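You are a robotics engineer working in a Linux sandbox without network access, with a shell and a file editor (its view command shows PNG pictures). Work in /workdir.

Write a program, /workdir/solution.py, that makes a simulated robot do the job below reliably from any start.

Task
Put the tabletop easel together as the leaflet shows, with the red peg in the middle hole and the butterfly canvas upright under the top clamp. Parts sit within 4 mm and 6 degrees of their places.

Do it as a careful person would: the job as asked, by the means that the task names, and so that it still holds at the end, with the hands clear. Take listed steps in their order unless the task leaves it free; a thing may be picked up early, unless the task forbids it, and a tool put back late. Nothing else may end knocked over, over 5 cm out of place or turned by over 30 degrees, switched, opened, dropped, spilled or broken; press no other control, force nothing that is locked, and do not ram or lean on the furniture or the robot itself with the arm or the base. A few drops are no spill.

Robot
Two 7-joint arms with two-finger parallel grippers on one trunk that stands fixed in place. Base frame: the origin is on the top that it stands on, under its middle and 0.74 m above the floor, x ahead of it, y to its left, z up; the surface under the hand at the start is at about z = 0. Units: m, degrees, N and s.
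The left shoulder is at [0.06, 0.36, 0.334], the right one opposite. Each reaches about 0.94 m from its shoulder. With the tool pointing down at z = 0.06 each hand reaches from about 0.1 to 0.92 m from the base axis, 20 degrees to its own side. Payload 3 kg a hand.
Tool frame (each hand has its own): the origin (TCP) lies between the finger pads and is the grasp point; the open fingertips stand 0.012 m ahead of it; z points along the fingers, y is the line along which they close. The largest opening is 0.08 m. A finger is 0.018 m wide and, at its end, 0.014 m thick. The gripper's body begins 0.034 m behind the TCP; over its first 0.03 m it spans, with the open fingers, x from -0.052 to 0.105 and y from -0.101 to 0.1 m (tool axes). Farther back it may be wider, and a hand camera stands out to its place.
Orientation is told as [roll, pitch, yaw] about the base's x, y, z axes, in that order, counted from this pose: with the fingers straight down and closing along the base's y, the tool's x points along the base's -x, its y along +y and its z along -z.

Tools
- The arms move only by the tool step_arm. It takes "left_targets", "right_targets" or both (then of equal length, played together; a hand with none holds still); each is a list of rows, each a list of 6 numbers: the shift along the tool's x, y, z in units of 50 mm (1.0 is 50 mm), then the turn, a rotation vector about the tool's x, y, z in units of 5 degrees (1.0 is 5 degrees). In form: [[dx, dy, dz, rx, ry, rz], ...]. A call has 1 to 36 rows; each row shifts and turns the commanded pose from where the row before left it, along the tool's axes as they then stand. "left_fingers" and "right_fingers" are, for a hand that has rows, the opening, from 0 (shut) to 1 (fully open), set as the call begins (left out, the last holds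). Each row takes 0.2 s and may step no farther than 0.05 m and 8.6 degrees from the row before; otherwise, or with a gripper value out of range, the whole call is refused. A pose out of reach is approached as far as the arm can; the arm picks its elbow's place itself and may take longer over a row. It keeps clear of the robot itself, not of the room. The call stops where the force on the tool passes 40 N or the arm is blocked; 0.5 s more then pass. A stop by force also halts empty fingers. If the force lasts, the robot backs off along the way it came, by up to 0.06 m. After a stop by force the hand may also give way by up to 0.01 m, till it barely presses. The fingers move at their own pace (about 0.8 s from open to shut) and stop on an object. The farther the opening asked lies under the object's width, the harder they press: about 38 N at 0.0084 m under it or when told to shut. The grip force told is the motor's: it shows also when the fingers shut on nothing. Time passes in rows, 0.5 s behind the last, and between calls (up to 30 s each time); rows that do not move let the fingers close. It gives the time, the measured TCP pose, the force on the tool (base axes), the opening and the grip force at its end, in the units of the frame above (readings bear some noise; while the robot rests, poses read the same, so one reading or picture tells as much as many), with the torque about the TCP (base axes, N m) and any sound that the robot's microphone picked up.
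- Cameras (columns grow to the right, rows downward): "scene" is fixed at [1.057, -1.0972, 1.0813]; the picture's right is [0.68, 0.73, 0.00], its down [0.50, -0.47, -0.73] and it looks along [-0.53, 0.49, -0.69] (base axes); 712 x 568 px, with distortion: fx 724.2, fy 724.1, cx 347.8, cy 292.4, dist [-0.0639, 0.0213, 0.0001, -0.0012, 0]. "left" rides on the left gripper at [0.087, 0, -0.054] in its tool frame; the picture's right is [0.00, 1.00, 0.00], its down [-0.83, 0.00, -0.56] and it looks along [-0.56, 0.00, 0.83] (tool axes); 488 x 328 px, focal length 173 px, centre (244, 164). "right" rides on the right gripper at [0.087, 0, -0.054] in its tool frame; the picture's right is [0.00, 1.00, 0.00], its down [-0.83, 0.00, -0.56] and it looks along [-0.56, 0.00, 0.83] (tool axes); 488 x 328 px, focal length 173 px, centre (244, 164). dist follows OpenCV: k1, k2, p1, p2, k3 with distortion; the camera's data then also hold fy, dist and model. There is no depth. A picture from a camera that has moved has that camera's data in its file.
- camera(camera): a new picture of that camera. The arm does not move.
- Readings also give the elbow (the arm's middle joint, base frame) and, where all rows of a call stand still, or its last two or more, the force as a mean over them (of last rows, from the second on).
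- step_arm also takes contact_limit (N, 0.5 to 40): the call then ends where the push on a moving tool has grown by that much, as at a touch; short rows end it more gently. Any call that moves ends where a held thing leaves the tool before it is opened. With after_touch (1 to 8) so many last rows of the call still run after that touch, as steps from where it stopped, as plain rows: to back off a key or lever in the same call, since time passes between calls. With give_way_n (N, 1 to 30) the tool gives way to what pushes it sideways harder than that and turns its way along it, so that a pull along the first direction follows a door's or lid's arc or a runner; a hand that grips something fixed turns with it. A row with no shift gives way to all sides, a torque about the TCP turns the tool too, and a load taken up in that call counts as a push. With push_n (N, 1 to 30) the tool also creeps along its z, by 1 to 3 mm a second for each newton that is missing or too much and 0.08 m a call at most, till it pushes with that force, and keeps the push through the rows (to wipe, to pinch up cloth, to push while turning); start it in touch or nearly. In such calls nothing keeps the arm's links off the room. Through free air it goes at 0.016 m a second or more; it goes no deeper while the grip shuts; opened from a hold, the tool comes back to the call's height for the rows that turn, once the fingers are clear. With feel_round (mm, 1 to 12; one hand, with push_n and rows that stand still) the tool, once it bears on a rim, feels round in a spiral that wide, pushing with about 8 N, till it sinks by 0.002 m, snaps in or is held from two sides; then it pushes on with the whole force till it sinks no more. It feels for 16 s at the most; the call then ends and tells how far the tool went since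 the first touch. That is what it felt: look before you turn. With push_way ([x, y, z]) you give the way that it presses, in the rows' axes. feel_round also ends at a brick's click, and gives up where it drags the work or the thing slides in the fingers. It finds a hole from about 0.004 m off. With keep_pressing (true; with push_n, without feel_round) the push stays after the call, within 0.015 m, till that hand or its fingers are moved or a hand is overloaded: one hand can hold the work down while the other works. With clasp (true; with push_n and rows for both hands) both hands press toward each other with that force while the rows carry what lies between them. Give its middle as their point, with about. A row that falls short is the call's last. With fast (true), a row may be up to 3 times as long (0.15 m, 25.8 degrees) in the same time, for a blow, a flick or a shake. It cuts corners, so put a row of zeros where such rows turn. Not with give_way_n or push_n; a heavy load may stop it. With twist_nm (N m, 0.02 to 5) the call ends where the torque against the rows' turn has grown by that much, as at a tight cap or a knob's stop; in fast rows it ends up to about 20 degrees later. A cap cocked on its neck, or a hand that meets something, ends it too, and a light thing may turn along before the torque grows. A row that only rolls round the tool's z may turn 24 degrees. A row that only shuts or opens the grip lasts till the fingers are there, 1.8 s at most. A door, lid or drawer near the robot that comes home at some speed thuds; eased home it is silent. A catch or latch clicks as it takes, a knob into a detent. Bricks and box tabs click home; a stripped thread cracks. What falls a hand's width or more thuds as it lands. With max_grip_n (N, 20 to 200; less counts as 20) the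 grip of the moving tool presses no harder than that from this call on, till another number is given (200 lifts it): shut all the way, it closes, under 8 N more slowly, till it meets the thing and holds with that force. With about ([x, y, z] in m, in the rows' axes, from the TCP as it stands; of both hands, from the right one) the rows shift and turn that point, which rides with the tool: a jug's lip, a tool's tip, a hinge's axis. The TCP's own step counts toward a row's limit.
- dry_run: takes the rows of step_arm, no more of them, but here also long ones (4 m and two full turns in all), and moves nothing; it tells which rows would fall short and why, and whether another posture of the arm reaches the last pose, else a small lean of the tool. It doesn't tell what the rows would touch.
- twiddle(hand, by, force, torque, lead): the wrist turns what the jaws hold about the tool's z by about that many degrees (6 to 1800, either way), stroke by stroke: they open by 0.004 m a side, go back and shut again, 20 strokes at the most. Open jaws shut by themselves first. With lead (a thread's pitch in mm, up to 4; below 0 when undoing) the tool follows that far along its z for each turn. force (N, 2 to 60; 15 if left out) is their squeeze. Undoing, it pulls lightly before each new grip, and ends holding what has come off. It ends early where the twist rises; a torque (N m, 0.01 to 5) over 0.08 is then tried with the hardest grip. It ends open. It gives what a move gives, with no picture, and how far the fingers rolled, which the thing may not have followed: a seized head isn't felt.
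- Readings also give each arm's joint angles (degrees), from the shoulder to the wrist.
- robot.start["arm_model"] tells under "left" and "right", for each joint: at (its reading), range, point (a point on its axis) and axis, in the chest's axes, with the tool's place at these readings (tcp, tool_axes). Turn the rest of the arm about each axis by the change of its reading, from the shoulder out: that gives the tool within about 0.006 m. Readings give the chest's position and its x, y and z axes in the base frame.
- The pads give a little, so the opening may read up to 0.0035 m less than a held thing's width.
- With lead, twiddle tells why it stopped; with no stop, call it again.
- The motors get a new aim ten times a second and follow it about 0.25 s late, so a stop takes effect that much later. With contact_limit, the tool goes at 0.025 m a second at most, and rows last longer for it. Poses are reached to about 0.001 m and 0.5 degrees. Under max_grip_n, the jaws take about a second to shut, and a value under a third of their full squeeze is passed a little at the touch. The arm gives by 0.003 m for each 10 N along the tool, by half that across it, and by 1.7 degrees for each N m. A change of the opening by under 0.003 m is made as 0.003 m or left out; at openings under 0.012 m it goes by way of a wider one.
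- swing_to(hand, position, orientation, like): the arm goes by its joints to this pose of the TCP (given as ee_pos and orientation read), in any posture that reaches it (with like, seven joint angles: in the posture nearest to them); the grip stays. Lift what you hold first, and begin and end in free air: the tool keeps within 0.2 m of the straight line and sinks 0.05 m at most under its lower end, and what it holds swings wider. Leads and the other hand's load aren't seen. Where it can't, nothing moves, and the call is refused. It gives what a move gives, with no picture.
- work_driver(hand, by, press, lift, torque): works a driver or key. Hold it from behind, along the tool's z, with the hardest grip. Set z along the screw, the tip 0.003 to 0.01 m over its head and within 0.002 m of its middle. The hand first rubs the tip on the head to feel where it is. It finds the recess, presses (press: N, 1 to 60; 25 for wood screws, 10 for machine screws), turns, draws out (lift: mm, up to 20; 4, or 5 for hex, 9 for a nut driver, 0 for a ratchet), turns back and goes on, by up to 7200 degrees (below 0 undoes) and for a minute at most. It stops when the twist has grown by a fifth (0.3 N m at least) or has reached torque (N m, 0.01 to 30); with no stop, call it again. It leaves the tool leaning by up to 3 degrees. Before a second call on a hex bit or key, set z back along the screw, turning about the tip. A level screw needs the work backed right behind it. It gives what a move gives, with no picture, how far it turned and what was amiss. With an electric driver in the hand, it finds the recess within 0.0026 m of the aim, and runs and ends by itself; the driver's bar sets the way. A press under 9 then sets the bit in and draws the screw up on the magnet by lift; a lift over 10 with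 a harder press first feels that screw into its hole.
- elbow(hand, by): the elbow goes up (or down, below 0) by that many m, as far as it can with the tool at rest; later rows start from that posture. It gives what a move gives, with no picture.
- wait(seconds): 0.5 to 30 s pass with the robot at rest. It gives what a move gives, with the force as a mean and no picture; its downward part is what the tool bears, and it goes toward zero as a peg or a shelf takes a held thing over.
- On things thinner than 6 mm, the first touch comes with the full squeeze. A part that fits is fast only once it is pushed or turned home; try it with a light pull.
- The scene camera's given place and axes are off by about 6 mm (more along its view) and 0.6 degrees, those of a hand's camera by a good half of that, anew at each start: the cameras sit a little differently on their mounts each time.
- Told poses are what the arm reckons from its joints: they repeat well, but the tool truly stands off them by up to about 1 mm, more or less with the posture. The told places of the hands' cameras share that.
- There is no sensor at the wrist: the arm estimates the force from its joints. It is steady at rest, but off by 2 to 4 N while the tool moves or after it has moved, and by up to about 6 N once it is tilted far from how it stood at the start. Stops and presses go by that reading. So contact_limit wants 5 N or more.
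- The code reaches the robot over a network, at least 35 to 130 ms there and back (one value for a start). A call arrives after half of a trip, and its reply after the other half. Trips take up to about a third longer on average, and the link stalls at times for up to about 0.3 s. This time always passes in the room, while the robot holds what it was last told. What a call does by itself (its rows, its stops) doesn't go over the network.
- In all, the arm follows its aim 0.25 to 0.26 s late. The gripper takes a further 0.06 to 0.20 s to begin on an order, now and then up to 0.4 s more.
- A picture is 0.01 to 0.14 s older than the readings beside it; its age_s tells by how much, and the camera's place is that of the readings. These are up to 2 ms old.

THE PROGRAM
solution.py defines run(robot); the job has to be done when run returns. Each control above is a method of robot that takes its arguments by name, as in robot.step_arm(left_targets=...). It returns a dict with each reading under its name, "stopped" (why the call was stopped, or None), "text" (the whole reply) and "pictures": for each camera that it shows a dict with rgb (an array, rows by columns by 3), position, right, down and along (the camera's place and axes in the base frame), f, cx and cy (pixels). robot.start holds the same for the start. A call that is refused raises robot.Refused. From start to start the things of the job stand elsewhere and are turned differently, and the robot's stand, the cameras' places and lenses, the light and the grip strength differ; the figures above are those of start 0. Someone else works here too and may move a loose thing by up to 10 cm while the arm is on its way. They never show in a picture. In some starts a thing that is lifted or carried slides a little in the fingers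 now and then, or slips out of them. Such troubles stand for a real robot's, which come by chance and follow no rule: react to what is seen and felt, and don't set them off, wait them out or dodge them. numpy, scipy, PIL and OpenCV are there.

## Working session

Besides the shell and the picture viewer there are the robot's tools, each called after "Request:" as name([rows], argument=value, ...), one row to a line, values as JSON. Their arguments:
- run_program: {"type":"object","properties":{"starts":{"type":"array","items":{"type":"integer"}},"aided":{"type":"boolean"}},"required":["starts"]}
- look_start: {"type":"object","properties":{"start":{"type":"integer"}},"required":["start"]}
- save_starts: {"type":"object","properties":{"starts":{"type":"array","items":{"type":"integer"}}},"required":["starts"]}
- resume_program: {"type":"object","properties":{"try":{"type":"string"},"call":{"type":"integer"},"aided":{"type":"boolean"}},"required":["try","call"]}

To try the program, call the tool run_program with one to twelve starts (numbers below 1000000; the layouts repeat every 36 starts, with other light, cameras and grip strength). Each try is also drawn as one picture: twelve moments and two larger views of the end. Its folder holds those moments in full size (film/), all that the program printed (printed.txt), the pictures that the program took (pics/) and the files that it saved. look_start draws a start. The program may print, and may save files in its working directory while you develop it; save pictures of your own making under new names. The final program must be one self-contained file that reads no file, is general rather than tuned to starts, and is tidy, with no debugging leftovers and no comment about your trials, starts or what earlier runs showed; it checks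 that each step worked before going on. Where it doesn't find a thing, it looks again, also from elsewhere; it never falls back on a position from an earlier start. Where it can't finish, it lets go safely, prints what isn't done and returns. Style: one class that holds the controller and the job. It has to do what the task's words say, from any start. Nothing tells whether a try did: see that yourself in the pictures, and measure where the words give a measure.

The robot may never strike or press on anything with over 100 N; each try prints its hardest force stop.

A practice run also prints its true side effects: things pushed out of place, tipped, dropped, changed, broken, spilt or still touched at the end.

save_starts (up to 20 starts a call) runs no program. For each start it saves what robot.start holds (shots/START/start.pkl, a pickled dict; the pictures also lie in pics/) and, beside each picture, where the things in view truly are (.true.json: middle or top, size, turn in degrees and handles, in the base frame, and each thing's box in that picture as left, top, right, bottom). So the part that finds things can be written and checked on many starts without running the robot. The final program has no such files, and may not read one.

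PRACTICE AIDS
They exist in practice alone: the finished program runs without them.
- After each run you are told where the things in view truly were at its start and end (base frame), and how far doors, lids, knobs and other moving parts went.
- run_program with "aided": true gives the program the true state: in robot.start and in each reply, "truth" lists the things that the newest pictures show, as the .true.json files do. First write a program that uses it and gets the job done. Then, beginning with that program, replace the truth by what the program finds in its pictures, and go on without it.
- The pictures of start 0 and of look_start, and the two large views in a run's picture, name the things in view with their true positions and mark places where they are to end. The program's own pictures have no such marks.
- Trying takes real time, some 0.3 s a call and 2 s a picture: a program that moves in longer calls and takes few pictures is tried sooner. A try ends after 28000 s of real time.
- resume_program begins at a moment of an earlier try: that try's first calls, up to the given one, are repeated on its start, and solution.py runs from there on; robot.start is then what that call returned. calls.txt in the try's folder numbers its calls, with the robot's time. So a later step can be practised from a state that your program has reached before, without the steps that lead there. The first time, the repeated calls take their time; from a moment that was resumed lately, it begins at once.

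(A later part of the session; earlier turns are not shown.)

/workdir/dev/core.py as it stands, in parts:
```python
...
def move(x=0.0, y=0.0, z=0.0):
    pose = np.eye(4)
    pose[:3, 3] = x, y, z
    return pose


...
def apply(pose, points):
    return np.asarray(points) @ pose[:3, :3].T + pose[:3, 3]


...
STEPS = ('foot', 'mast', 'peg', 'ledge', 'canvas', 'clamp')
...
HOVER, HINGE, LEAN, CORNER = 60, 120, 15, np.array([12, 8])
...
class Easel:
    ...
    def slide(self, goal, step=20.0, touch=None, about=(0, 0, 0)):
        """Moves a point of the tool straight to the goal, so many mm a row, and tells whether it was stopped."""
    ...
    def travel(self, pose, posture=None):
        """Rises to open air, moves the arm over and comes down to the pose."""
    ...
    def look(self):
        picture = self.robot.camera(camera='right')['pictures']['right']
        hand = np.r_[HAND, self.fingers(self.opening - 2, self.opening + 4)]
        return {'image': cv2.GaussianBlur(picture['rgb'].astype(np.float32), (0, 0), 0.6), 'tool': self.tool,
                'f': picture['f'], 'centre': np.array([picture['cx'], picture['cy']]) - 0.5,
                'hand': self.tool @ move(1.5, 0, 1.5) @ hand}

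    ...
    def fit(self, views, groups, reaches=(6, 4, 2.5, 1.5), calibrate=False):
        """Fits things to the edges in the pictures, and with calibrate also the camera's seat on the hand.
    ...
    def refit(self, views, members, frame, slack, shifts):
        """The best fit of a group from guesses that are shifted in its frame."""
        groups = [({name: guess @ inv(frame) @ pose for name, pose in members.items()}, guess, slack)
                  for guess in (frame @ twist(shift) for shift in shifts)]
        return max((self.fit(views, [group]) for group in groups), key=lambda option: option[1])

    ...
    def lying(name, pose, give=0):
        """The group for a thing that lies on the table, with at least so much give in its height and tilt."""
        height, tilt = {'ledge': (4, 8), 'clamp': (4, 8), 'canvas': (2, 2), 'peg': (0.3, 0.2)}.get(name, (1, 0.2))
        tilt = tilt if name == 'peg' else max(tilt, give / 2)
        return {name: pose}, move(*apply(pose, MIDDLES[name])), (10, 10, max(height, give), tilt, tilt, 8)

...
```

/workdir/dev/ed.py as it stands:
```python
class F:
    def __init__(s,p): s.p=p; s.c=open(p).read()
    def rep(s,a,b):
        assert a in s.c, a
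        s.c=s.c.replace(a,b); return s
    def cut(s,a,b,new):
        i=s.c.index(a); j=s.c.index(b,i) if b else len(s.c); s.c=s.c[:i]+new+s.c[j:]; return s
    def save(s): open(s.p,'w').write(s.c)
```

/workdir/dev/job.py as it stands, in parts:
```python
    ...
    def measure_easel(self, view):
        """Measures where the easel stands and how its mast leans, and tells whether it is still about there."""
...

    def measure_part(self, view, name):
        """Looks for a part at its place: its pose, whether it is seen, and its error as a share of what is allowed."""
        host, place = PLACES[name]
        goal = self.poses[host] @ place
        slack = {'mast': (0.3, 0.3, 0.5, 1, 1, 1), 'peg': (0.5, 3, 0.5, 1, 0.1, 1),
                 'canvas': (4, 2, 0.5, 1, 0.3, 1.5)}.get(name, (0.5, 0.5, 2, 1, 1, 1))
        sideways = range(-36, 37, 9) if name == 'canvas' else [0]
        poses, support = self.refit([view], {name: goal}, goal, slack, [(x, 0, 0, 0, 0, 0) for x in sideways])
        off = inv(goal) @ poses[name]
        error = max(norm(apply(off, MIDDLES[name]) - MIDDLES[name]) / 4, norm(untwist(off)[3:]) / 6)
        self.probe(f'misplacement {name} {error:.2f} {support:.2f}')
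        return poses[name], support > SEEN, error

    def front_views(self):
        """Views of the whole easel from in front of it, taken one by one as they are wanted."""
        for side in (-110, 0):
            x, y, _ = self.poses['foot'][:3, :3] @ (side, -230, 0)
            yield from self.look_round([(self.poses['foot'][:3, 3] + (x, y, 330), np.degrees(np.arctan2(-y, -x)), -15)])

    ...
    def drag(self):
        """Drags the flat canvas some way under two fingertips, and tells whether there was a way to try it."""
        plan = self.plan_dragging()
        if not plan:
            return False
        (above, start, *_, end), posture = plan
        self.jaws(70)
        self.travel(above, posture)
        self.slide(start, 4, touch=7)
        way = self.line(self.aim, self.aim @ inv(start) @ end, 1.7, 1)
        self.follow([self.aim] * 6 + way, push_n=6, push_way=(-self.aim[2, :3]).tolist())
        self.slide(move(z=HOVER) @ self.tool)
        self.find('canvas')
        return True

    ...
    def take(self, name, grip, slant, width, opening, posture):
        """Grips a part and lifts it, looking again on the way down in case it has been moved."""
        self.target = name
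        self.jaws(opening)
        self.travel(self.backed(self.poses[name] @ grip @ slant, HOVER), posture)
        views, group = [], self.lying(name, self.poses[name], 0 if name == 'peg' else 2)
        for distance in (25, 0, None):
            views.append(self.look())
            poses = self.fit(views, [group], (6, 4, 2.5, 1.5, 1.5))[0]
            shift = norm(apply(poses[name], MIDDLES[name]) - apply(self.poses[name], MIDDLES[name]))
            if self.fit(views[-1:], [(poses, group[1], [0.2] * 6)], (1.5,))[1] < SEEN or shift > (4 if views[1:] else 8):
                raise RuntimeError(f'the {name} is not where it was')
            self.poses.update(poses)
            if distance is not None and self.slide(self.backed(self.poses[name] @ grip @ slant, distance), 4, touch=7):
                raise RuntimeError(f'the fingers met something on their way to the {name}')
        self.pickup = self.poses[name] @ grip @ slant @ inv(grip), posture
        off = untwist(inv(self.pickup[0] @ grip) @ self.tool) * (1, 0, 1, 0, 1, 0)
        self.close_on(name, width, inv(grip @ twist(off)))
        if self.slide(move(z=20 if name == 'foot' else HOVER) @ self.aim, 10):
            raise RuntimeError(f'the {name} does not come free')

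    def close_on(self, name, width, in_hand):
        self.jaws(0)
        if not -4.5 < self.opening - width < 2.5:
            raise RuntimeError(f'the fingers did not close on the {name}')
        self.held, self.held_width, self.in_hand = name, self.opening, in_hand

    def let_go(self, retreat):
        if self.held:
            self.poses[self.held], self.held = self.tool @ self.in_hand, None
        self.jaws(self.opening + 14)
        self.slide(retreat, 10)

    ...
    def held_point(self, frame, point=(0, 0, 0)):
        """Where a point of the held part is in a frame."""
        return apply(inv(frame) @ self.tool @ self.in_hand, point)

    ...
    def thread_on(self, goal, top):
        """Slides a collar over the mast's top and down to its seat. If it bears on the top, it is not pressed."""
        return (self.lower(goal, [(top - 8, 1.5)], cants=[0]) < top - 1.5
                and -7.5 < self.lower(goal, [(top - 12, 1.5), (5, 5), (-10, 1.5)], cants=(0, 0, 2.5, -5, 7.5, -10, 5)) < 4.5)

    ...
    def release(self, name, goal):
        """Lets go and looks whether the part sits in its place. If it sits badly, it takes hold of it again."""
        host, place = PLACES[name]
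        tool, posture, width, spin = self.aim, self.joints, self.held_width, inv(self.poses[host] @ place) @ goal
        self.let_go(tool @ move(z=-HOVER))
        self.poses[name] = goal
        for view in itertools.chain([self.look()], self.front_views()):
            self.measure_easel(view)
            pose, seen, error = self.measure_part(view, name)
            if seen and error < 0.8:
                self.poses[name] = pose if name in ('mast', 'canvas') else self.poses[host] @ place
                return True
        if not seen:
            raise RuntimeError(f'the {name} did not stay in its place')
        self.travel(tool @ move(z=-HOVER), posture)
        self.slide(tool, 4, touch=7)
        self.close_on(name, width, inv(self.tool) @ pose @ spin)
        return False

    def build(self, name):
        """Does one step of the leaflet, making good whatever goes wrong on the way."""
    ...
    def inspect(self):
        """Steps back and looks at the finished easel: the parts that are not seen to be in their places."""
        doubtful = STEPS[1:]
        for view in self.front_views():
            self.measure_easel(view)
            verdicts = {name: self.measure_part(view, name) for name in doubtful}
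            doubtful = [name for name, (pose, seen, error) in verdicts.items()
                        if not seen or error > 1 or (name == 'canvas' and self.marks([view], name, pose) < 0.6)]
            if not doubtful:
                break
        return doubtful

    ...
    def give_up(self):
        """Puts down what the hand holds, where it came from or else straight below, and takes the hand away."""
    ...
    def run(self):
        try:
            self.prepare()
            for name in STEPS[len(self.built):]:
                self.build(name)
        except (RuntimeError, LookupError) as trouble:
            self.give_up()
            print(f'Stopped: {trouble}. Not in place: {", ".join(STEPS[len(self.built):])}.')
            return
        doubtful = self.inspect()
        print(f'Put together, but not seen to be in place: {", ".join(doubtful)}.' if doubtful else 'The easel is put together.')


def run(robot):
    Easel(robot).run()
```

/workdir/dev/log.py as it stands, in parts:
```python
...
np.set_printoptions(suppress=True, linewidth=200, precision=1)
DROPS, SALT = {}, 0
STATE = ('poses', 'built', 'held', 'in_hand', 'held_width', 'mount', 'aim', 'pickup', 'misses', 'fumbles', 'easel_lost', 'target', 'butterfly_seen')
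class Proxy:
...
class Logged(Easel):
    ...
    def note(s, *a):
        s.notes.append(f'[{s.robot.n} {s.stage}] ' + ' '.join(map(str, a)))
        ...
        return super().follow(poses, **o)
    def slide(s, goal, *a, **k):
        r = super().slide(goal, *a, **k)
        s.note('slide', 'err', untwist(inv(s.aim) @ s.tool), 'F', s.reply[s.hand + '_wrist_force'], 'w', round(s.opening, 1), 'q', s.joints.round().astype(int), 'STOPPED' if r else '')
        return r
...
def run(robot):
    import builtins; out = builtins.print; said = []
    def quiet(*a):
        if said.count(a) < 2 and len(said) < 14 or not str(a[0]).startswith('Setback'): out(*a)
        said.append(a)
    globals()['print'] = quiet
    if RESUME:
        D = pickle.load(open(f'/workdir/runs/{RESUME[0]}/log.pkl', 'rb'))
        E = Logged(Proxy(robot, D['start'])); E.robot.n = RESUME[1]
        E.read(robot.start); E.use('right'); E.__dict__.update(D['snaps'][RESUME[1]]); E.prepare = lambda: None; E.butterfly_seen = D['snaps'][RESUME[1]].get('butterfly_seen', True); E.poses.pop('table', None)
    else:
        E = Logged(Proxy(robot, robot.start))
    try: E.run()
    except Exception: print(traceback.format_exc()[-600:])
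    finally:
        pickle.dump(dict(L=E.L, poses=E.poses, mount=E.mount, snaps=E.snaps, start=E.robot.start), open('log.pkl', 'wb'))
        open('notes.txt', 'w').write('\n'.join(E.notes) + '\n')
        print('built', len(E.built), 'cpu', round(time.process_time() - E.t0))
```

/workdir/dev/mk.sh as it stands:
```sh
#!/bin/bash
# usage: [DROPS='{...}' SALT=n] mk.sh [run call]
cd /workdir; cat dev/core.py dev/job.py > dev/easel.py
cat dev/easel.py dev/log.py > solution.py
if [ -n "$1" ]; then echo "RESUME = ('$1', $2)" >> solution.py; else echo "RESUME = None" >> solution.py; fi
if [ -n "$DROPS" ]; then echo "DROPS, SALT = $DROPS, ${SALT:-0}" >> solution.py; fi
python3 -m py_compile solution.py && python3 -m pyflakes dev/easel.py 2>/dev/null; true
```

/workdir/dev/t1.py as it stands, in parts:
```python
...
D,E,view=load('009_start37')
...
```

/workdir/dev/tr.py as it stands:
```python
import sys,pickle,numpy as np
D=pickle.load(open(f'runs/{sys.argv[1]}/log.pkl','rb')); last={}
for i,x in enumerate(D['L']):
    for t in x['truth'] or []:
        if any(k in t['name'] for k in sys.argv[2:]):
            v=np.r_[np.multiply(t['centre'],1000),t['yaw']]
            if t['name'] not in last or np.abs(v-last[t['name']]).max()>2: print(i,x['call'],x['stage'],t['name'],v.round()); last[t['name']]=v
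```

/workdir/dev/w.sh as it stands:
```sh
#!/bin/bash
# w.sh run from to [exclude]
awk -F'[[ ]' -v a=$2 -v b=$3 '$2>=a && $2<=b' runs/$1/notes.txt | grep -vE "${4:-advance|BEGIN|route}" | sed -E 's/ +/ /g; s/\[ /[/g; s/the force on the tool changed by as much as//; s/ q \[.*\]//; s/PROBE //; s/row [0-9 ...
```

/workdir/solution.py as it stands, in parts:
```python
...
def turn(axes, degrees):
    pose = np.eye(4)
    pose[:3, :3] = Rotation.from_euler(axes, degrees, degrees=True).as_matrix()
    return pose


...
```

View /workdir/v/m.png

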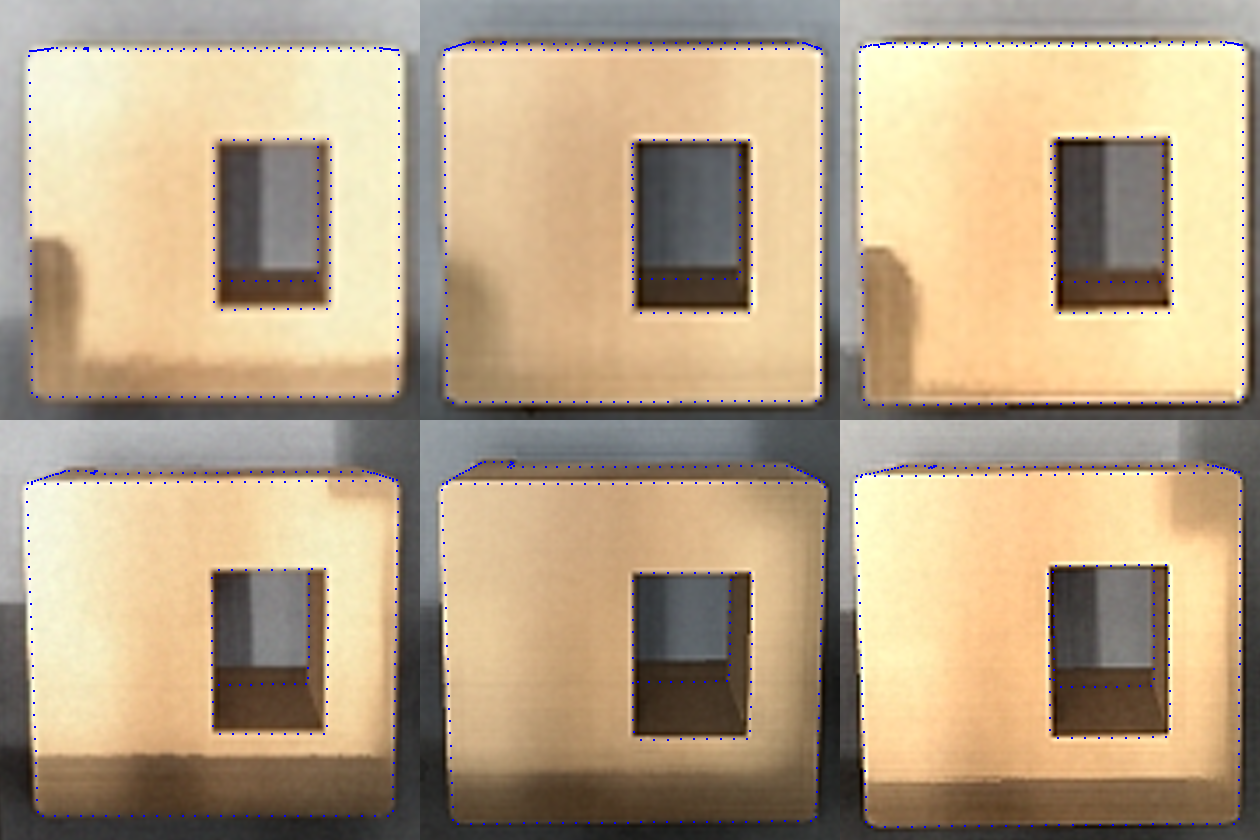

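```bash
cd /workdir; cat >> dev/t92.py <<'P'
    for x in res:
        if np.abs(x[3][4,3])>2 or x[3][4,4]<0.55: print(x[:3],x[4],'prior',x[3][0].round(1),'old',x[3][3].round(1),'tight',x[3][4].round(2))
P
OMP_NUM_THREADS=1 python3 dev/t92.py "058_*" "055_*" "052_*" "051_*" "048_*" | sed -E 's/ +/ /g' | tail -n +19
```

```text
('058_start138', 82, 'clamp') 0 prior [1.3 3. 0.2 2.5 0.1] old [-0.3 2. -0.5 12.3 0.4] tight [-0.21 -0.3 -1.52 2.34 0.6 ]
('058_start138', 98, 'clamp') 0 prior [ 0.1 -0.2 0.6 11.9 0.4] old [-0.1 -0.7 -0.8 0.5 0.7] tight [-0.29 0.28 -1.34 11.82 0.41]
('051_start101', 59, 'ledge') 0 prior [ 7.5 -7.3 -1.7 0.4 0.1] old [ 7.8 -8.8 -1. 1. 0.5] tight [ 7.7 -8.89 -0.47 0.25 0.51]
('051_start104', 105, 'clamp') 0 prior [-7.1 -2.6 0.8 1.3 0.1] old [-4.9 -0.3 0.4 2.1 0.4] tight [-5.02 -0.13 0.3 1.27 0.37]
('051_start106', 74, 'clamp') 0 prior [-0.2 1.6 -1.2 3. 0.5] old [-0. 0.9 -1.2 5. 0.6] tight [ 0. 0.61 -0.74 3.18 0.63]
('051_start106', 87, 'clamp') 0 prior [-0.1 0.6 -0.9 4.6 0.5] old [ 0.3 0.1 -0.3 1.4 0.7] tight [ 0.19 0.71 -1.17 4.36 0.48]
('051_start106', 112, 'clamp') 0 prior [-0. -0.1 -0.6 2.1 0.6] old [ 0.2 -0.1 0.2 0.8 0.8] tight [ 0.13 0.35 -0.59 2.15 0.62]
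```

```bash
cd /workdir; cat > /tmp/e6.py <<'P'
import sys; sys.path.insert(0,'dev')
from ed import F
F('dev/job.py').rep("""        views, group = [], self.lying(name, self.poses[name], 0 if name == 'peg' else 2)
        for distance in (25, 0, None):
            views.append(self.look())
            poses = self.fit(views, [group], (6, 4, 2.5, 1.5, 1.5))[0]
""","""        views, (part, frame, loose) = [], self.lying(name, self.poses[name], 0 if name == 'peg' else 2)
        # What shows through a part's hole may feign a tilt, so it is also fitted at the tilt that it is known to have.
        groups = [(part, frame, loose), (part, frame, np.minimum(loose, (10, 10, 1, 0.3, 0.3, 8)))]
        for distance in (25, 0, None):
            views.append(self.look())
            poses = max((self.fit(views, [group], (6, 4, 2.5, 1.5, 1.5)) for group in groups), key=lambda option: option[1])[0]
""").rep("[(poses, group[1], [0.2] * 6)]","[(poses, frame, [0.2] * 6)]").rep('''        """Slides a collar over the mast's top and down to its seat. If it bears on the top, it is not pressed."""
''','''        """Slides a collar over the mast's top and down, and tells whether to let it go.

        If it bears on the top, it is not pressed. If it jams, it is let go to right itself: pulling it would lift the mast.
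        """
''').rep("cants=(0, 0, 2.5, -5, 7.5, -10, 5)) < 4.5)","cants=(0, 0, 2.5, -5, 7.5, -10, 5)) < top - 6)"
).rep('''    def measure_part(self, view, name):
        """Looks for a part at its place: its pose, whether it is seen, and its error as a share of what is allowed."""
''','''    def measure_part(self, view, name, height=0):
        """Looks for a part at or up to a height over its place: its pose, whether it is seen, and its share of the error allowed."""
''').rep("""        poses, support = self.refit([view], {name: goal}, goal, slack, [(x, 0, 0, 0, 0, 0) for x in sideways])
""","""        shifts = [(x, 0, z, 0, 0, 0) for x in sideways for z in np.arange(0, max(height, 1), 4)]
        poses, support = self.refit([view], {name: goal}, goal, slack, shifts)
""").cut("""        tool, posture, width, spin = self.aim""","""        return False

    def build""","""        tool, posture, width, spin = self.aim, self.joints, self.held_width, inv(self.poses[host] @ place) @ goal
        left_at = self.held_point(goal)
        self.let_go(tool @ move(z=-HOVER))
        self.poses[name] = goal @ move(z=max(left_at[2], 0))
        for view in itertools.chain([self.look()], self.front_views()):
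            self.measure_easel(view)
            pose, seen, error = self.measure_part(view, name, left_at[2])
            if seen and error < 0.7:
                self.poses[name] = pose if name in ('mast', 'canvas') else self.poses[host] @ place
                return True
        if not seen:
            raise RuntimeError(f'the {name} did not stay in its place')
        tool = move(*pose[:3, 3] - apply(goal, left_at)) @ tool
        self.travel(tool @ move(z=-HOVER), posture)
        self.slide(tool, 4, touch=7)
        self.close_on(name, width, inv(self.tool) @ pose @ spin)
""").rep("""        doubtful = STEPS[1:]
        for view in self.front_views():
""","""        doubtful = self.built[1:]
        for view in self.front_views() if doubtful else ():
""").rep("Steps back and looks at the finished easel: the parts","Steps back and looks at the easel: the parts"
).cut("""            self.give_up()
            print(""","""

def run(robot)""","""            print(f'Stopped: {trouble}.')
            self.give_up()
        missing = [*self.inspect(), *STEPS[len(self.built):]]
        print(f'Not seen to be in place: {", ".join(missing)}.' if missing else 'The easel is put together.')
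""").save()
P
python3 /tmp/e6.py; grep -n BEGIN runs/058_start138/notes.txt | sed -n 18,30p; dev/mk.sh 058_start138 321; tail -22 dev/job.py
```

```text
333:[274 pick_up canvas] BEGIN
334:[274 find canvas] BEGIN
355:[297 put canvas] BEGIN
375:[308 pick_up clamp] BEGIN
387:[321 put clamp] BEGIN
435:[346 put clamp] BEGIN
461:[365 find foot] BEGIN
478:[393 pick_up clamp] BEGIN
489:[403 put clamp] BEGIN
503:[413 put clamp] BEGIN
525:[432 find foot] BEGIN
543:[459 pick_up clamp] BEGIN
554:[468 put clamp] BEGIN
        """Puts down what the hand holds, where it came from or else straight below, and takes the hand away."""
        for way in (self.put_back, lambda: self.set_down(self.tool[2, 3])):
            with contextlib.suppress(RuntimeError):
                if self.held:
                    way()
        with contextlib.suppress(RuntimeError):
            self.withdraw()

    def run(self):
        try:
            self.prepare()
            for name in STEPS[len(self.built):]:
                self.build(name)
        except (RuntimeError, LookupError) as trouble:
            print(f'Stopped: {trouble}.')
            self.give_up()
        missing = [*self.inspect(), *STEPS[len(self.built):]]
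        print(f'Not seen to be in place: {", ".join(missing)}.' if missing else 'The easel is put together.')


def run(robot):
    Easel(robot).run()
```

```bash
cd /workdir; sed -i "s/for view in self.front_views() if doubtful else ():/for view in self.front_views() if doubtful and 'foot' in self.poses else ():/" dev/job.py; dev/mk.sh 058_start138 321
```

```text
(no output)
```

Request:
resume_program(try="058_start138", call=321, aided=true)

```text
start 138: the program ran to its end; ended at 860 s after 69 calls; force stops 0; side effects: none; picture: runs/059_start138/film.png
truly, at the start (base frame, m): easel foot middle [0.298, -0.575, 0.035], turned -30.0 degrees; easel mast middle [0.335, -0.253, 0.021], turned -178.0 degrees; ledge peg middle [0.399, -0.131, 0.015], turned 92.0 degrees; canvas ledge middle [0.449, -0.391, 0.019], turned 179.0 degrees; butterfly canvas middle [0.268, -0.196, 0.071], turned 92.0 degrees; top clamp middle [0.409, -0.198, 0.02], turned 92.0 degrees; easel parts board middle [0.35, -0.253, 0.01], turned 92.0 degrees
truly, at the end (base frame, m): easel foot middle [0.395, -0.691, 0.035], turned -169.0 degrees; easel mast middle [0.405, -0.742, 0.169], turned -169.0 degrees; ledge peg middle [0.4, -0.721, 0.114], turned -163.0 degrees; canvas ledge middle [0.402, -0.726, 0.135], turned -168.0 degrees; butterfly canvas middle [0.402, -0.733, 0.205], turned -169.0 degrees; top clamp middle [0.408, -0.756, 0.272], turned -168.0 degrees; easel parts board middle [0.35, -0.253, 0.01], turned 92.0 degrees
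Setback: the clamp slipped out of the fingers.
The easel is put together.
built 6 cpu 27
```

```bash
cd /workdir; dev/w.sh 059_start138 321 400 "advance|BEGIN|route|slide err|search" | cut -c1-150 | head -50; OMP_NUM_THREADS=1 python3 dev/tr.py 059_start138 clamp
```

```text
[327 put_back] STOP  [-0.7, 3.7, 1.1] w 54.3 38.5 at [409. -189. 30.] t 738.9
[330 pick_up clamp] grip plan_placing [12. -8. 17. -0. -148. -0.] [0. 0. 0.] 55 77 [19. 8. 10. 150. -31. 37. -31.] 1
[333 take clamp] fit v [0] 0.73 clamp [-0.3 -1.6 -0.9 -10.9 -0. -0.1]
[333 take clamp] fit v [0] 0.49 clamp [-0.5 0.1 -0.6 -0. -0. 0.1]
[333 take clamp] fit v [0] 0.71 clamp [0. -0. -0. -0. -0. 0.]
[335 take clamp] fit v [0, 1] 0.65 clamp [-0.3 -1.6 -1.1 -10.7 -0.2 -0.6]
[335 take clamp] fit v [0, 1] 0.54 clamp [-0.4 -0.6 -2.5 -0.1 -0.1 -0.4]
[335 take clamp] fit v [1] 0.63 clamp [-0. 0.1 -0. 0.1 0. -0. ]
[337 take clamp] fit v [0, 1, 2] 0.71 clamp [-0.3 -1.9 -0.3 -11.7 0.1 -0.3]
[337 take clamp] fit v [0, 1, 2] 0.55 clamp [-0.4 -0.4 -2.9 -0.1 -0.1 -0.4]
[337 take clamp] fit v [2] 0.71 clamp [-0. -0. 0. -0. 0. -0.]
[339 take clamp] STOP row 7 : the held thing left the tool; the commanded pose is now the measured one [0.3, 1.7, 1.8] w 14.7 0.0 at [408. -
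[339 take clamp] TROUBLE the clamp slipped out of the fingers
[339 start] entry
[358 pick_up clamp] grip plan_placing [12. -8. 17. -0. -148. -0.] [0. 0. 0.] 55 77 [32. 15. 7. 140. -35. 53. -24.] 1
[362 take clamp] fit v [10] 0.80 clamp [-0.1 -0.2 0.2 3.9 0.1 0.1]
[362 take clamp] fit v [10] 0.70 clamp [-0.3 0. 0.2 0.2 0. 0.4]
[362 take clamp] fit v [10] 0.80 clamp [0. -0. 0. 0. -0. 0.]
[364 take clamp] fit v [10, 11] 0.71 clamp [0.1 0.1 -0.8 2.7 -0.5 -0. ]
[364 take clamp] fit v [10, 11] 0.70 clamp [0.1 0. -0.3 0.2 -0.1 0.1]
[364 take clamp] fit v [11] 0.67 clamp [0. -0. -0. -0.1 -0. -0. ]
[366 take clamp] fit v [10, 11, 12] 0.72 clamp [0.1 -0. -0.2 1.3 -0.7 -0.2]
[366 take clamp] fit v [10, 11, 12] 0.72 clamp [0.1 -0. -0. 0.2 -0.1 0.1]
[366 take clamp] fit v [12] 0.71 clamp [0. 0.1 0. -0.1 -0. -0. ]
[376 measure_load] load 0.74 0.74
[376 measure_load] slid [-0.4 0.2 0.5 0. 0.6 -0.2] 0.74
[376 put clamp] fit v [13] 0.71 foot+mast+peg+ledge+canvas [0.7 0.2 -0. 0.1 -0. 0.2]
[376 put clamp] fit v [13] 0.72 mast+peg+ledge+canvas [0. 0. 0. 0. -0. 0.1]
[378 put clamp] lower 37.5 [-0.6 -0. 37.8] False
[379 put clamp] lower 33.5 [-0.5 -0.2 33.6] False
[380 put clamp] lower 5 [0.1 0.2 4.9] False
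[381 put clamp] STOP  [-1.1, 1.0, 2.2] w 54.3 38.6 at [397. -761. 283.] t 847.6
[381 put clamp] lower -10 [0.2 0.3 -1. ] True
[384 release clamp] fit v [14] 0.67 foot+mast+peg+ledge+canvas [-0.2 0. -0. 0. 0. 0.1]
[384 release clamp] fit v [14] 0.70 mast+peg+ledge+canvas [-0. -0. -0. 0. 0. 0.]
[384 release clamp] refit v [14] 0.79 clamp [0.1 -0.1 -0.6 0.1 0.1 -0.1]
[384 release clamp] misplacement clamp 0.15 0.79
[390 inspect] fit v [15] 0.66 foot+mast+peg+ledge+canvas+clamp [1.1 1.5 -0.5 0. -0.1 -0.2]
[390 inspect] fit v [15] 0.67 mast+peg+ledge+canvas+clamp [0. -0. 0. 0.9 -0.4 -0.2]
[390 inspect] refit v [15] 0.68 mast [0. -0. 0.2 0.2 -0.3 -0.1]
[390 inspect] misplacement mast 0.24 0.68
[390 inspect] refit v [15] 0.67 peg [0. -1.1 -0. 0. -0. 0. ]
[390 inspect] misplacement peg 0.28 0.67
[390 inspect] refit v [15] 0.59 ledge [-0.2 0.1 -0.3 -0.1 0.1 -0.1]
[390 inspect] misplacement ledge 0.09 0.59
[390 inspect] refit v [15] 0.53 canvas [1.8 1.4 0.2 -0.3 -0.1 1.5]
[390 inspect] misplacement canvas 0.60 0.53
[390 inspect] refit v [15] 0.71 clamp [0.1 -0. -0.2 -0.6 -0.1 -0.1]
[390 inspect] misplacement clamp 0.11 0.71
0 333 take clamp top clamp [ 408. -201.   20.   88.]
3 340 start top clamp [ 409. -173.   19.   91.]
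13 376 put clamp top clamp [ 394. -682.  349. -169.]
14 384 release clamp top clamp [ 408. -756.  272. -168.]
```

```bash
cd /workdir; python3 - <<'P'
import sys; sys.path.insert(0,'dev')
from ed import F
F('dev/log.py').rep("E.poses.pop('table', None)\n","""E.poses.pop('table', None)
        if E.held: E.put_back = lambda: E.__dict__.pop('put_back')
""").rep("DROPS, SALT = {}, 0\n","DROPS, SALT, JAM = {}, 0, {}\n").rep("    def slide(s, goal","""    def measure_easel(s, view):
        if s.held in JAM:
            middle = move(*apply(s.in_hand, (0, 0, 9))); s.in_hand = middle @ turn('y', JAM.pop(s.held)) @ inv(middle) @ s.in_hand; s.note('JAM')
        return super().measure_easel(view)
    def slide(s, goal""").save()
F('dev/mk.sh').rep("python3 -m py_compile",'if [ -n "$JAM" ]; then echo "JAM = $JAM" >> solution.py; fi\npython3 -m py_compile').save()
P
dev/mk.sh 058_start138 321
```

```text
(no output)
```

Request:
resume_program(try="058_start138", call=321, aided=true)

```text
start 138: the program ran to its end; ended at 801 s after 31 calls; force stops 0; side effects: none; picture: runs/060_start138/film.png
truly, at the start (base frame, m): easel foot middle [0.298, -0.575, 0.035], turned -30.0 degrees; easel mast middle [0.335, -0.253, 0.021], turned -178.0 degrees; ledge peg middle [0.399, -0.131, 0.015], turned 92.0 degrees; canvas ledge middle [0.449, -0.391, 0.019], turned 179.0 degrees; butterfly canvas middle [0.268, -0.196, 0.071], turned 92.0 degrees; top clamp middle [0.409, -0.198, 0.02], turned 92.0 degrees; easel parts board middle [0.35, -0.253, 0.01], turned 92.0 degrees
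truly, at the end (base frame, m): easel foot middle [0.395, -0.691, 0.035], turned -169.0 degrees; easel mast middle [0.405, -0.742, 0.169], turned -169.0 degrees; ledge peg middle [0.4, -0.72, 0.114], turned -163.0 degrees; canvas ledge middle [0.402, -0.726, 0.135], turned -168.0 degrees; butterfly canvas middle [0.403, -0.733, 0.205], turned -168.0 degrees; top clamp middle [0.408, -0.756, 0.272], turned -168.0 degrees; easel parts board middle [0.35, -0.253, 0.01], turned 92.0 degrees
The easel is put together.
built 6 cpu 16
```

```bash
cd /workdir; dev/w.sh 060_start138 321 400 "advance|BEGIN|route|slide err|search|inspect|STOP" | cut -c1-150 | head -50; OMP_NUM_THREADS=1 python3 dev/tr.py 060_start138 clamp mast; grep BEGIN runs/058_start134/notes.txt
```

```text
[328 measure_load] load 0.51 0.73
[328 measure_load] slid [-2.6 0.3 4.2 0.4 0.6 0.3] 0.73
[328 put clamp] fit v [0] 0.67 foot+mast+peg+ledge+canvas [0.6 -0. -0.1 0.1 -0. 0.1]
[328 put clamp] fit v [0] 0.69 mast+peg+ledge+canvas [0. 0. 0. 0. -0. -0.1]
[330 put clamp] lower 37.5 [-0.2 0.5 42.6] True
[331 put clamp] lower 33.5 [-0. 0.1 42.5] True
[332 put clamp] lower 33.5 [0.3 0.4 42.4] True
[334 put clamp] lower 33.5 [-0.3 0.7 33.4] False
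[335 put clamp] lower 5 [-0.3 0.7 29.1] True
[336 put clamp] lower 5 [-0.2 0.4 28.9] True
[338 put clamp] lower 5 [-0.4 0.4 25.7] True
[340 put clamp] lower 5 [0.3 0.4 27.1] True
[342 put clamp] lower 5 [0.2 -0.5 5.8] False
[343 put clamp] lower -10 [0.5 -0.2 -3.6] True
[346 release clamp] fit v [1] 0.63 foot+mast+peg+ledge+canvas [-0.2 0.1 -0.3 0.1 0. -0.1]
[346 release clamp] fit v [1] 0.63 mast+peg+ledge+canvas [-0. 0. -0. 0. 0. 0.1]
[346 release clamp] refit v [1] 0.77 clamp [-0.4 -0. 1.2 -0.2 -0.2 -0. ]
[346 release clamp] misplacement clamp 0.31 0.77
0 328 put clamp easel mast [ 405. -742.  169. -169.]
0 328 put clamp top clamp [ 396. -682.  350. -171.]
1 346 release clamp top clamp [ 408. -756.  272. -168.]
[17 pick_up foot] BEGIN
[26 stand_foot] BEGIN
[35 pick_up mast] BEGIN
[48 put mast] BEGIN
[65 pick_up peg] BEGIN
[77 put peg] BEGIN
[95 pick_up ledge] BEGIN
[105 put ledge] BEGIN
[118 pick_up canvas] BEGIN
[128 put canvas] BEGIN
[140 pick_up clamp] BEGIN
[153 put clamp] BEGIN
[169 inspect] BEGIN
```

```bash
cd /workdir; JAM="dict(ledge=13,clamp=16)" dev/mk.sh 058_start134 105
```

```text
(no output)
```

Request:
resume_program(try="058_start134", call=105, aided=true)

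```text
start 134: the program ran to its end; ended at 919 s after 273 calls; force stops 0; side effects: none; picture: runs/061_start134/film.png
truly, at the start (base frame, m): easel foot middle [0.347, -0.625, 0.035], turned 141.0 degrees; easel mast middle [0.33, -0.249, 0.021], turned -179.0 degrees; ledge peg middle [0.396, -0.128, 0.015], turned 91.0 degrees; canvas ledge middle [0.449, -0.346, 0.019], turned -109.0 degrees; butterfly canvas middle [0.264, -0.191, 0.071], turned 91.0 degrees; top clamp middle [0.405, -0.196, 0.02], turned 91.0 degrees; easel parts board middle [0.345, -0.249, 0.01], turned 91.0 degrees
truly, at the end (base frame, m): easel foot middle [0.387, -0.69, 0.035], turned -169.0 degrees; easel mast middle [0.429, -0.89, 0.008], turned -169.0 degrees; ledge peg middle [0.418, -0.834, 0.019], turned -139.0 degrees; canvas ledge middle [0.45, -0.349, 0.019], turned -108.0 degrees; butterfly canvas middle [0.266, -0.194, 0.071], turned 92.0 degrees; top clamp middle [0.407, -0.197, 0.02], turned 92.0 degrees; easel leaflet middle [0.043, -0.694, 0.133], turned 85.0 degrees; easel parts board middle [0.348, -0.251, 0.01], turned 92.0 degrees
Setback: the ledge did not go into its place.
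Setback: the ledge cannot reach its place as it is held.
Setback: the easel is not where it was.
Setback: the easel is not where it was.
Stopped: the ledge would not go into its place.
Not seen to be in place: mast, peg, ledge, canvas, clamp.
built 3 cpu 223
```

```bash
cd /workdir; dev/w.sh 061_start134 100 400 "advance|BEGIN|route|slide err|search|inspect|STOP|take|fit v|canvas" | cut -c1-150 | head -70; OMP_NUM_THREADS=1 python3 dev/tr.py 061_start134 clamp mast "canvas ledge"
```

```text
[110 measure_load] load 0.74 0.74
[110 measure_load] slid [0.2 -0.9 -0. -0.1 -0.5 0.1] 0.74
[110 put ledge] JAM
[112 put ledge] lower 185.5 [-0.5 0.4 185.8] False
[113 put ledge] lower 181.5 [0.2 0.4 183.8] False
[114 put ledge] lower 5 [-0.5 1.2 66.5] True
[115 put ledge] lower 5 [-0.1 0.8 6.6] False
[116 put ledge] lower -10 [-0.8 1.1 -9.1] False
[118 put ledge] TROUBLE the ledge did not go into its place
[118 start] entry
[119 put ledge] TROUBLE the ledge cannot reach its place as it is held
[119 start] entry
[122 put_back] SOUND heard: thud
[129 pick_up ledge] grip plan_placing [62. -20. 17. -0. -135. -0.] [0. 0. 0.] 32.2 54.2 [-17. 10. -4. 154. 73. 48. 22.] 1
[147 measure_load] load 0.72 0.73
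[147 measure_load] slid [-0.5 -0.1 0.7 -0.2 0.2 -0. ] 0.72
[147 put ledge] TROUBLE the easel is not where it was
[147 start] entry
[153 measure_load] load 0.70 0.71
[153 measure_load] slid [-0.2 -0. 0.2 -0.1 0.1 -0.1] 0.70
[153 put ledge] TROUBLE the easel is not where it was
[153 start] entry
[182 pick_up ledge] grip plan_placing [62. -20. 17. -0. -135. -0.] [0. 0. 0.] 32.2 54.2 [-17. 10. -4. 154. 73. 49. 22.] 1
[200 measure_load] load 0.74 0.75
[200 measure_load] slid [-0.2 -0.1 0.7 0.2 -0. -0. ] 0.74
[200 put ledge] TROUBLE the easel is not where it was
[200 start] entry
[206 measure_load] load 0.75 0.79
[206 measure_load] slid [0.5 0. -1. 0.4 -0.4 0.4] 0.79
[206 put ledge] TROUBLE the easel is not where it was
[206 start] entry
[234 pick_up ledge] grip plan_placing [62. -20. 17. -0. -135. -0.] [0. 0. 0.] 32.2 54.2 [-17. 10. -4. 154. 72. 49. 22.] 0
[252 measure_load] load 0.73 0.74
[252 measure_load] slid [-0.3 -0.1 0.6 -0.1 0.2 0.1] 0.73
[252 put ledge] TROUBLE the easel is not where it was
[252 start] entry
[258 measure_load] load 0.71 0.74
[258 measure_load] slid [-0.2 -0. 0.3 -0.1 0.1 -0. ] 0.71
[258 put ledge] TROUBLE the easel is not where it was
[258 start] entry
[286 pick_up ledge] grip plan_placing [62. -20. 17. -0. -135. -0.] [0. 0. 0.] 32.2 54.2 [-18. 10. -3. 154. 72. 48. 22.] 1
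[303 measure_load] load 0.74 0.75
[303 measure_load] slid [-0.2 -0.1 0.7 -0. 0.3 0. ] 0.74
[303 put ledge] TROUBLE the easel is not where it was
[303 start] entry
[310 measure_load] load 0.72 0.72
[310 measure_load] slid [-0.2 -0. 0.4 -0.1 0.1 -0. ] 0.72
[310 put ledge] TROUBLE the easel is not where it was
[310 start] entry
[338 pick_up ledge] grip plan_placing [62. -20. 17. -0. -135. -0.] [0. 0. 0.] 32.2 54.2 [-18. 10. -4. 154. 72. 49. 22.] 0
[356 measure_load] load 0.74 0.76
[356 measure_load] slid [-0.2 -0. 0.4 0.1 -0. 0.1] 0.74
[356 put ledge] TROUBLE the easel is not where it was
[356 start] entry
[362 measure_load] load 0.73 0.76
[362 measure_load] slid [-0.1 -0.1 0.4 -0. 0.1 0. ] 0.73
[362 put ledge] TROUBLE the easel is not where it was
[362 start] entry
0 110 put ledge easel mast [ 398. -741.  169. -169.]
0 110 put ledge canvas ledge [ 389. -684.  356. -170.]
0 110 put ledge top clamp [ 405. -196.   20.   91.]
1 119 start easel mast [ 402. -751.  207. -169.]
1 119 start canvas ledge [ 405. -771.  345. -170.]
3 135 take ledge easel mast [ 429. -890.    8. -169.]
3 135 take ledge canvas ledge [ 449. -347.   19. -109.]
6 147 put ledge canvas ledge [ 387. -683.  357. -169.]
8 153 put ledge canvas ledge [ 384. -665.  362. -169.]
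10 167 find foot canvas ledge [ 451. -348.   19. -109.]
19 200 put ledge canvas ledge [ 386. -679.  357. -169.]
21 206 put ledge canvas ledge [ 382. -661.  362. -169.]
23 220 find foot canvas ledge [ 452. -348.   19. -109.]
32 252 put ledge canvas ledge [ 386. -681.  357. -169.]
34 258 put ledge canvas ledge [ 382. -661.  361. -169.]
36 272 find foot canvas ledge [ 452. -348.   19. -109.]
45 303 put ledge canvas ledge [ 387. -680.  356. -169.]
47 310 put ledge canvas ledge [ 383. -662.  362. -169.]
49 324 find foot canvas ledge [ 451. -349.   19. -109.]
58 356 put ledge canvas ledge [ 387. -680.  356. -169.]
60 362 put ledge canvas ledge [ 382. -661.  361. -169.]
62 376 inspect canvas ledge [ 450. -349.   19. -108.]
```

```bash
cd /workdir; wc -l dev/core.py dev/job.py; cat dev/mk.sh; cat dev/final.sh
```

```text
  973 dev/core.py
  460 dev/job.py
 1433 total
#!/bin/bash
# usage: [DROPS='{...}' SALT=n] mk.sh [run call]
cd /workdir; cat dev/core.py dev/job.py > dev/easel.py
cat dev/easel.py dev/log.py > solution.py
if [ -n "$1" ]; then echo "RESUME = ('$1', $2)" >> solution.py; else echo "RESUME = None" >> solution.py; fi
if [ -n "$DROPS" ]; then echo "DROPS, SALT = $DROPS, ${SALT:-0}" >> solution.py; fi
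if [ -n "$JAM" ]; then echo "JAM = $JAM" >> solution.py; fi
python3 -m py_compile solution.py && python3 -m pyflakes dev/easel.py 2>/dev/null; true
#!/bin/bash
cd /workdir; cat dev/core.py dev/job.py > dev/easel.py
python3 - <<'P'
import re
s=open('dev/easel.py').read()
s=s.replace("    def probe(self, text):\n        pass\n\n","")
s=re.sub(r"\n +self\.probe\(.*\)(?=\n)","",s)
s=s.replace("            for name in STEPS[len(self.built):]:\n                self.build(name)","            for name in STEPS:\n                self.build(name)")
assert 'probe' not in s
open('solution.py','w').write(s)
P
python3 -m py_compile solution.py; python3 -m pyflakes solution.py; wc solution.py
```

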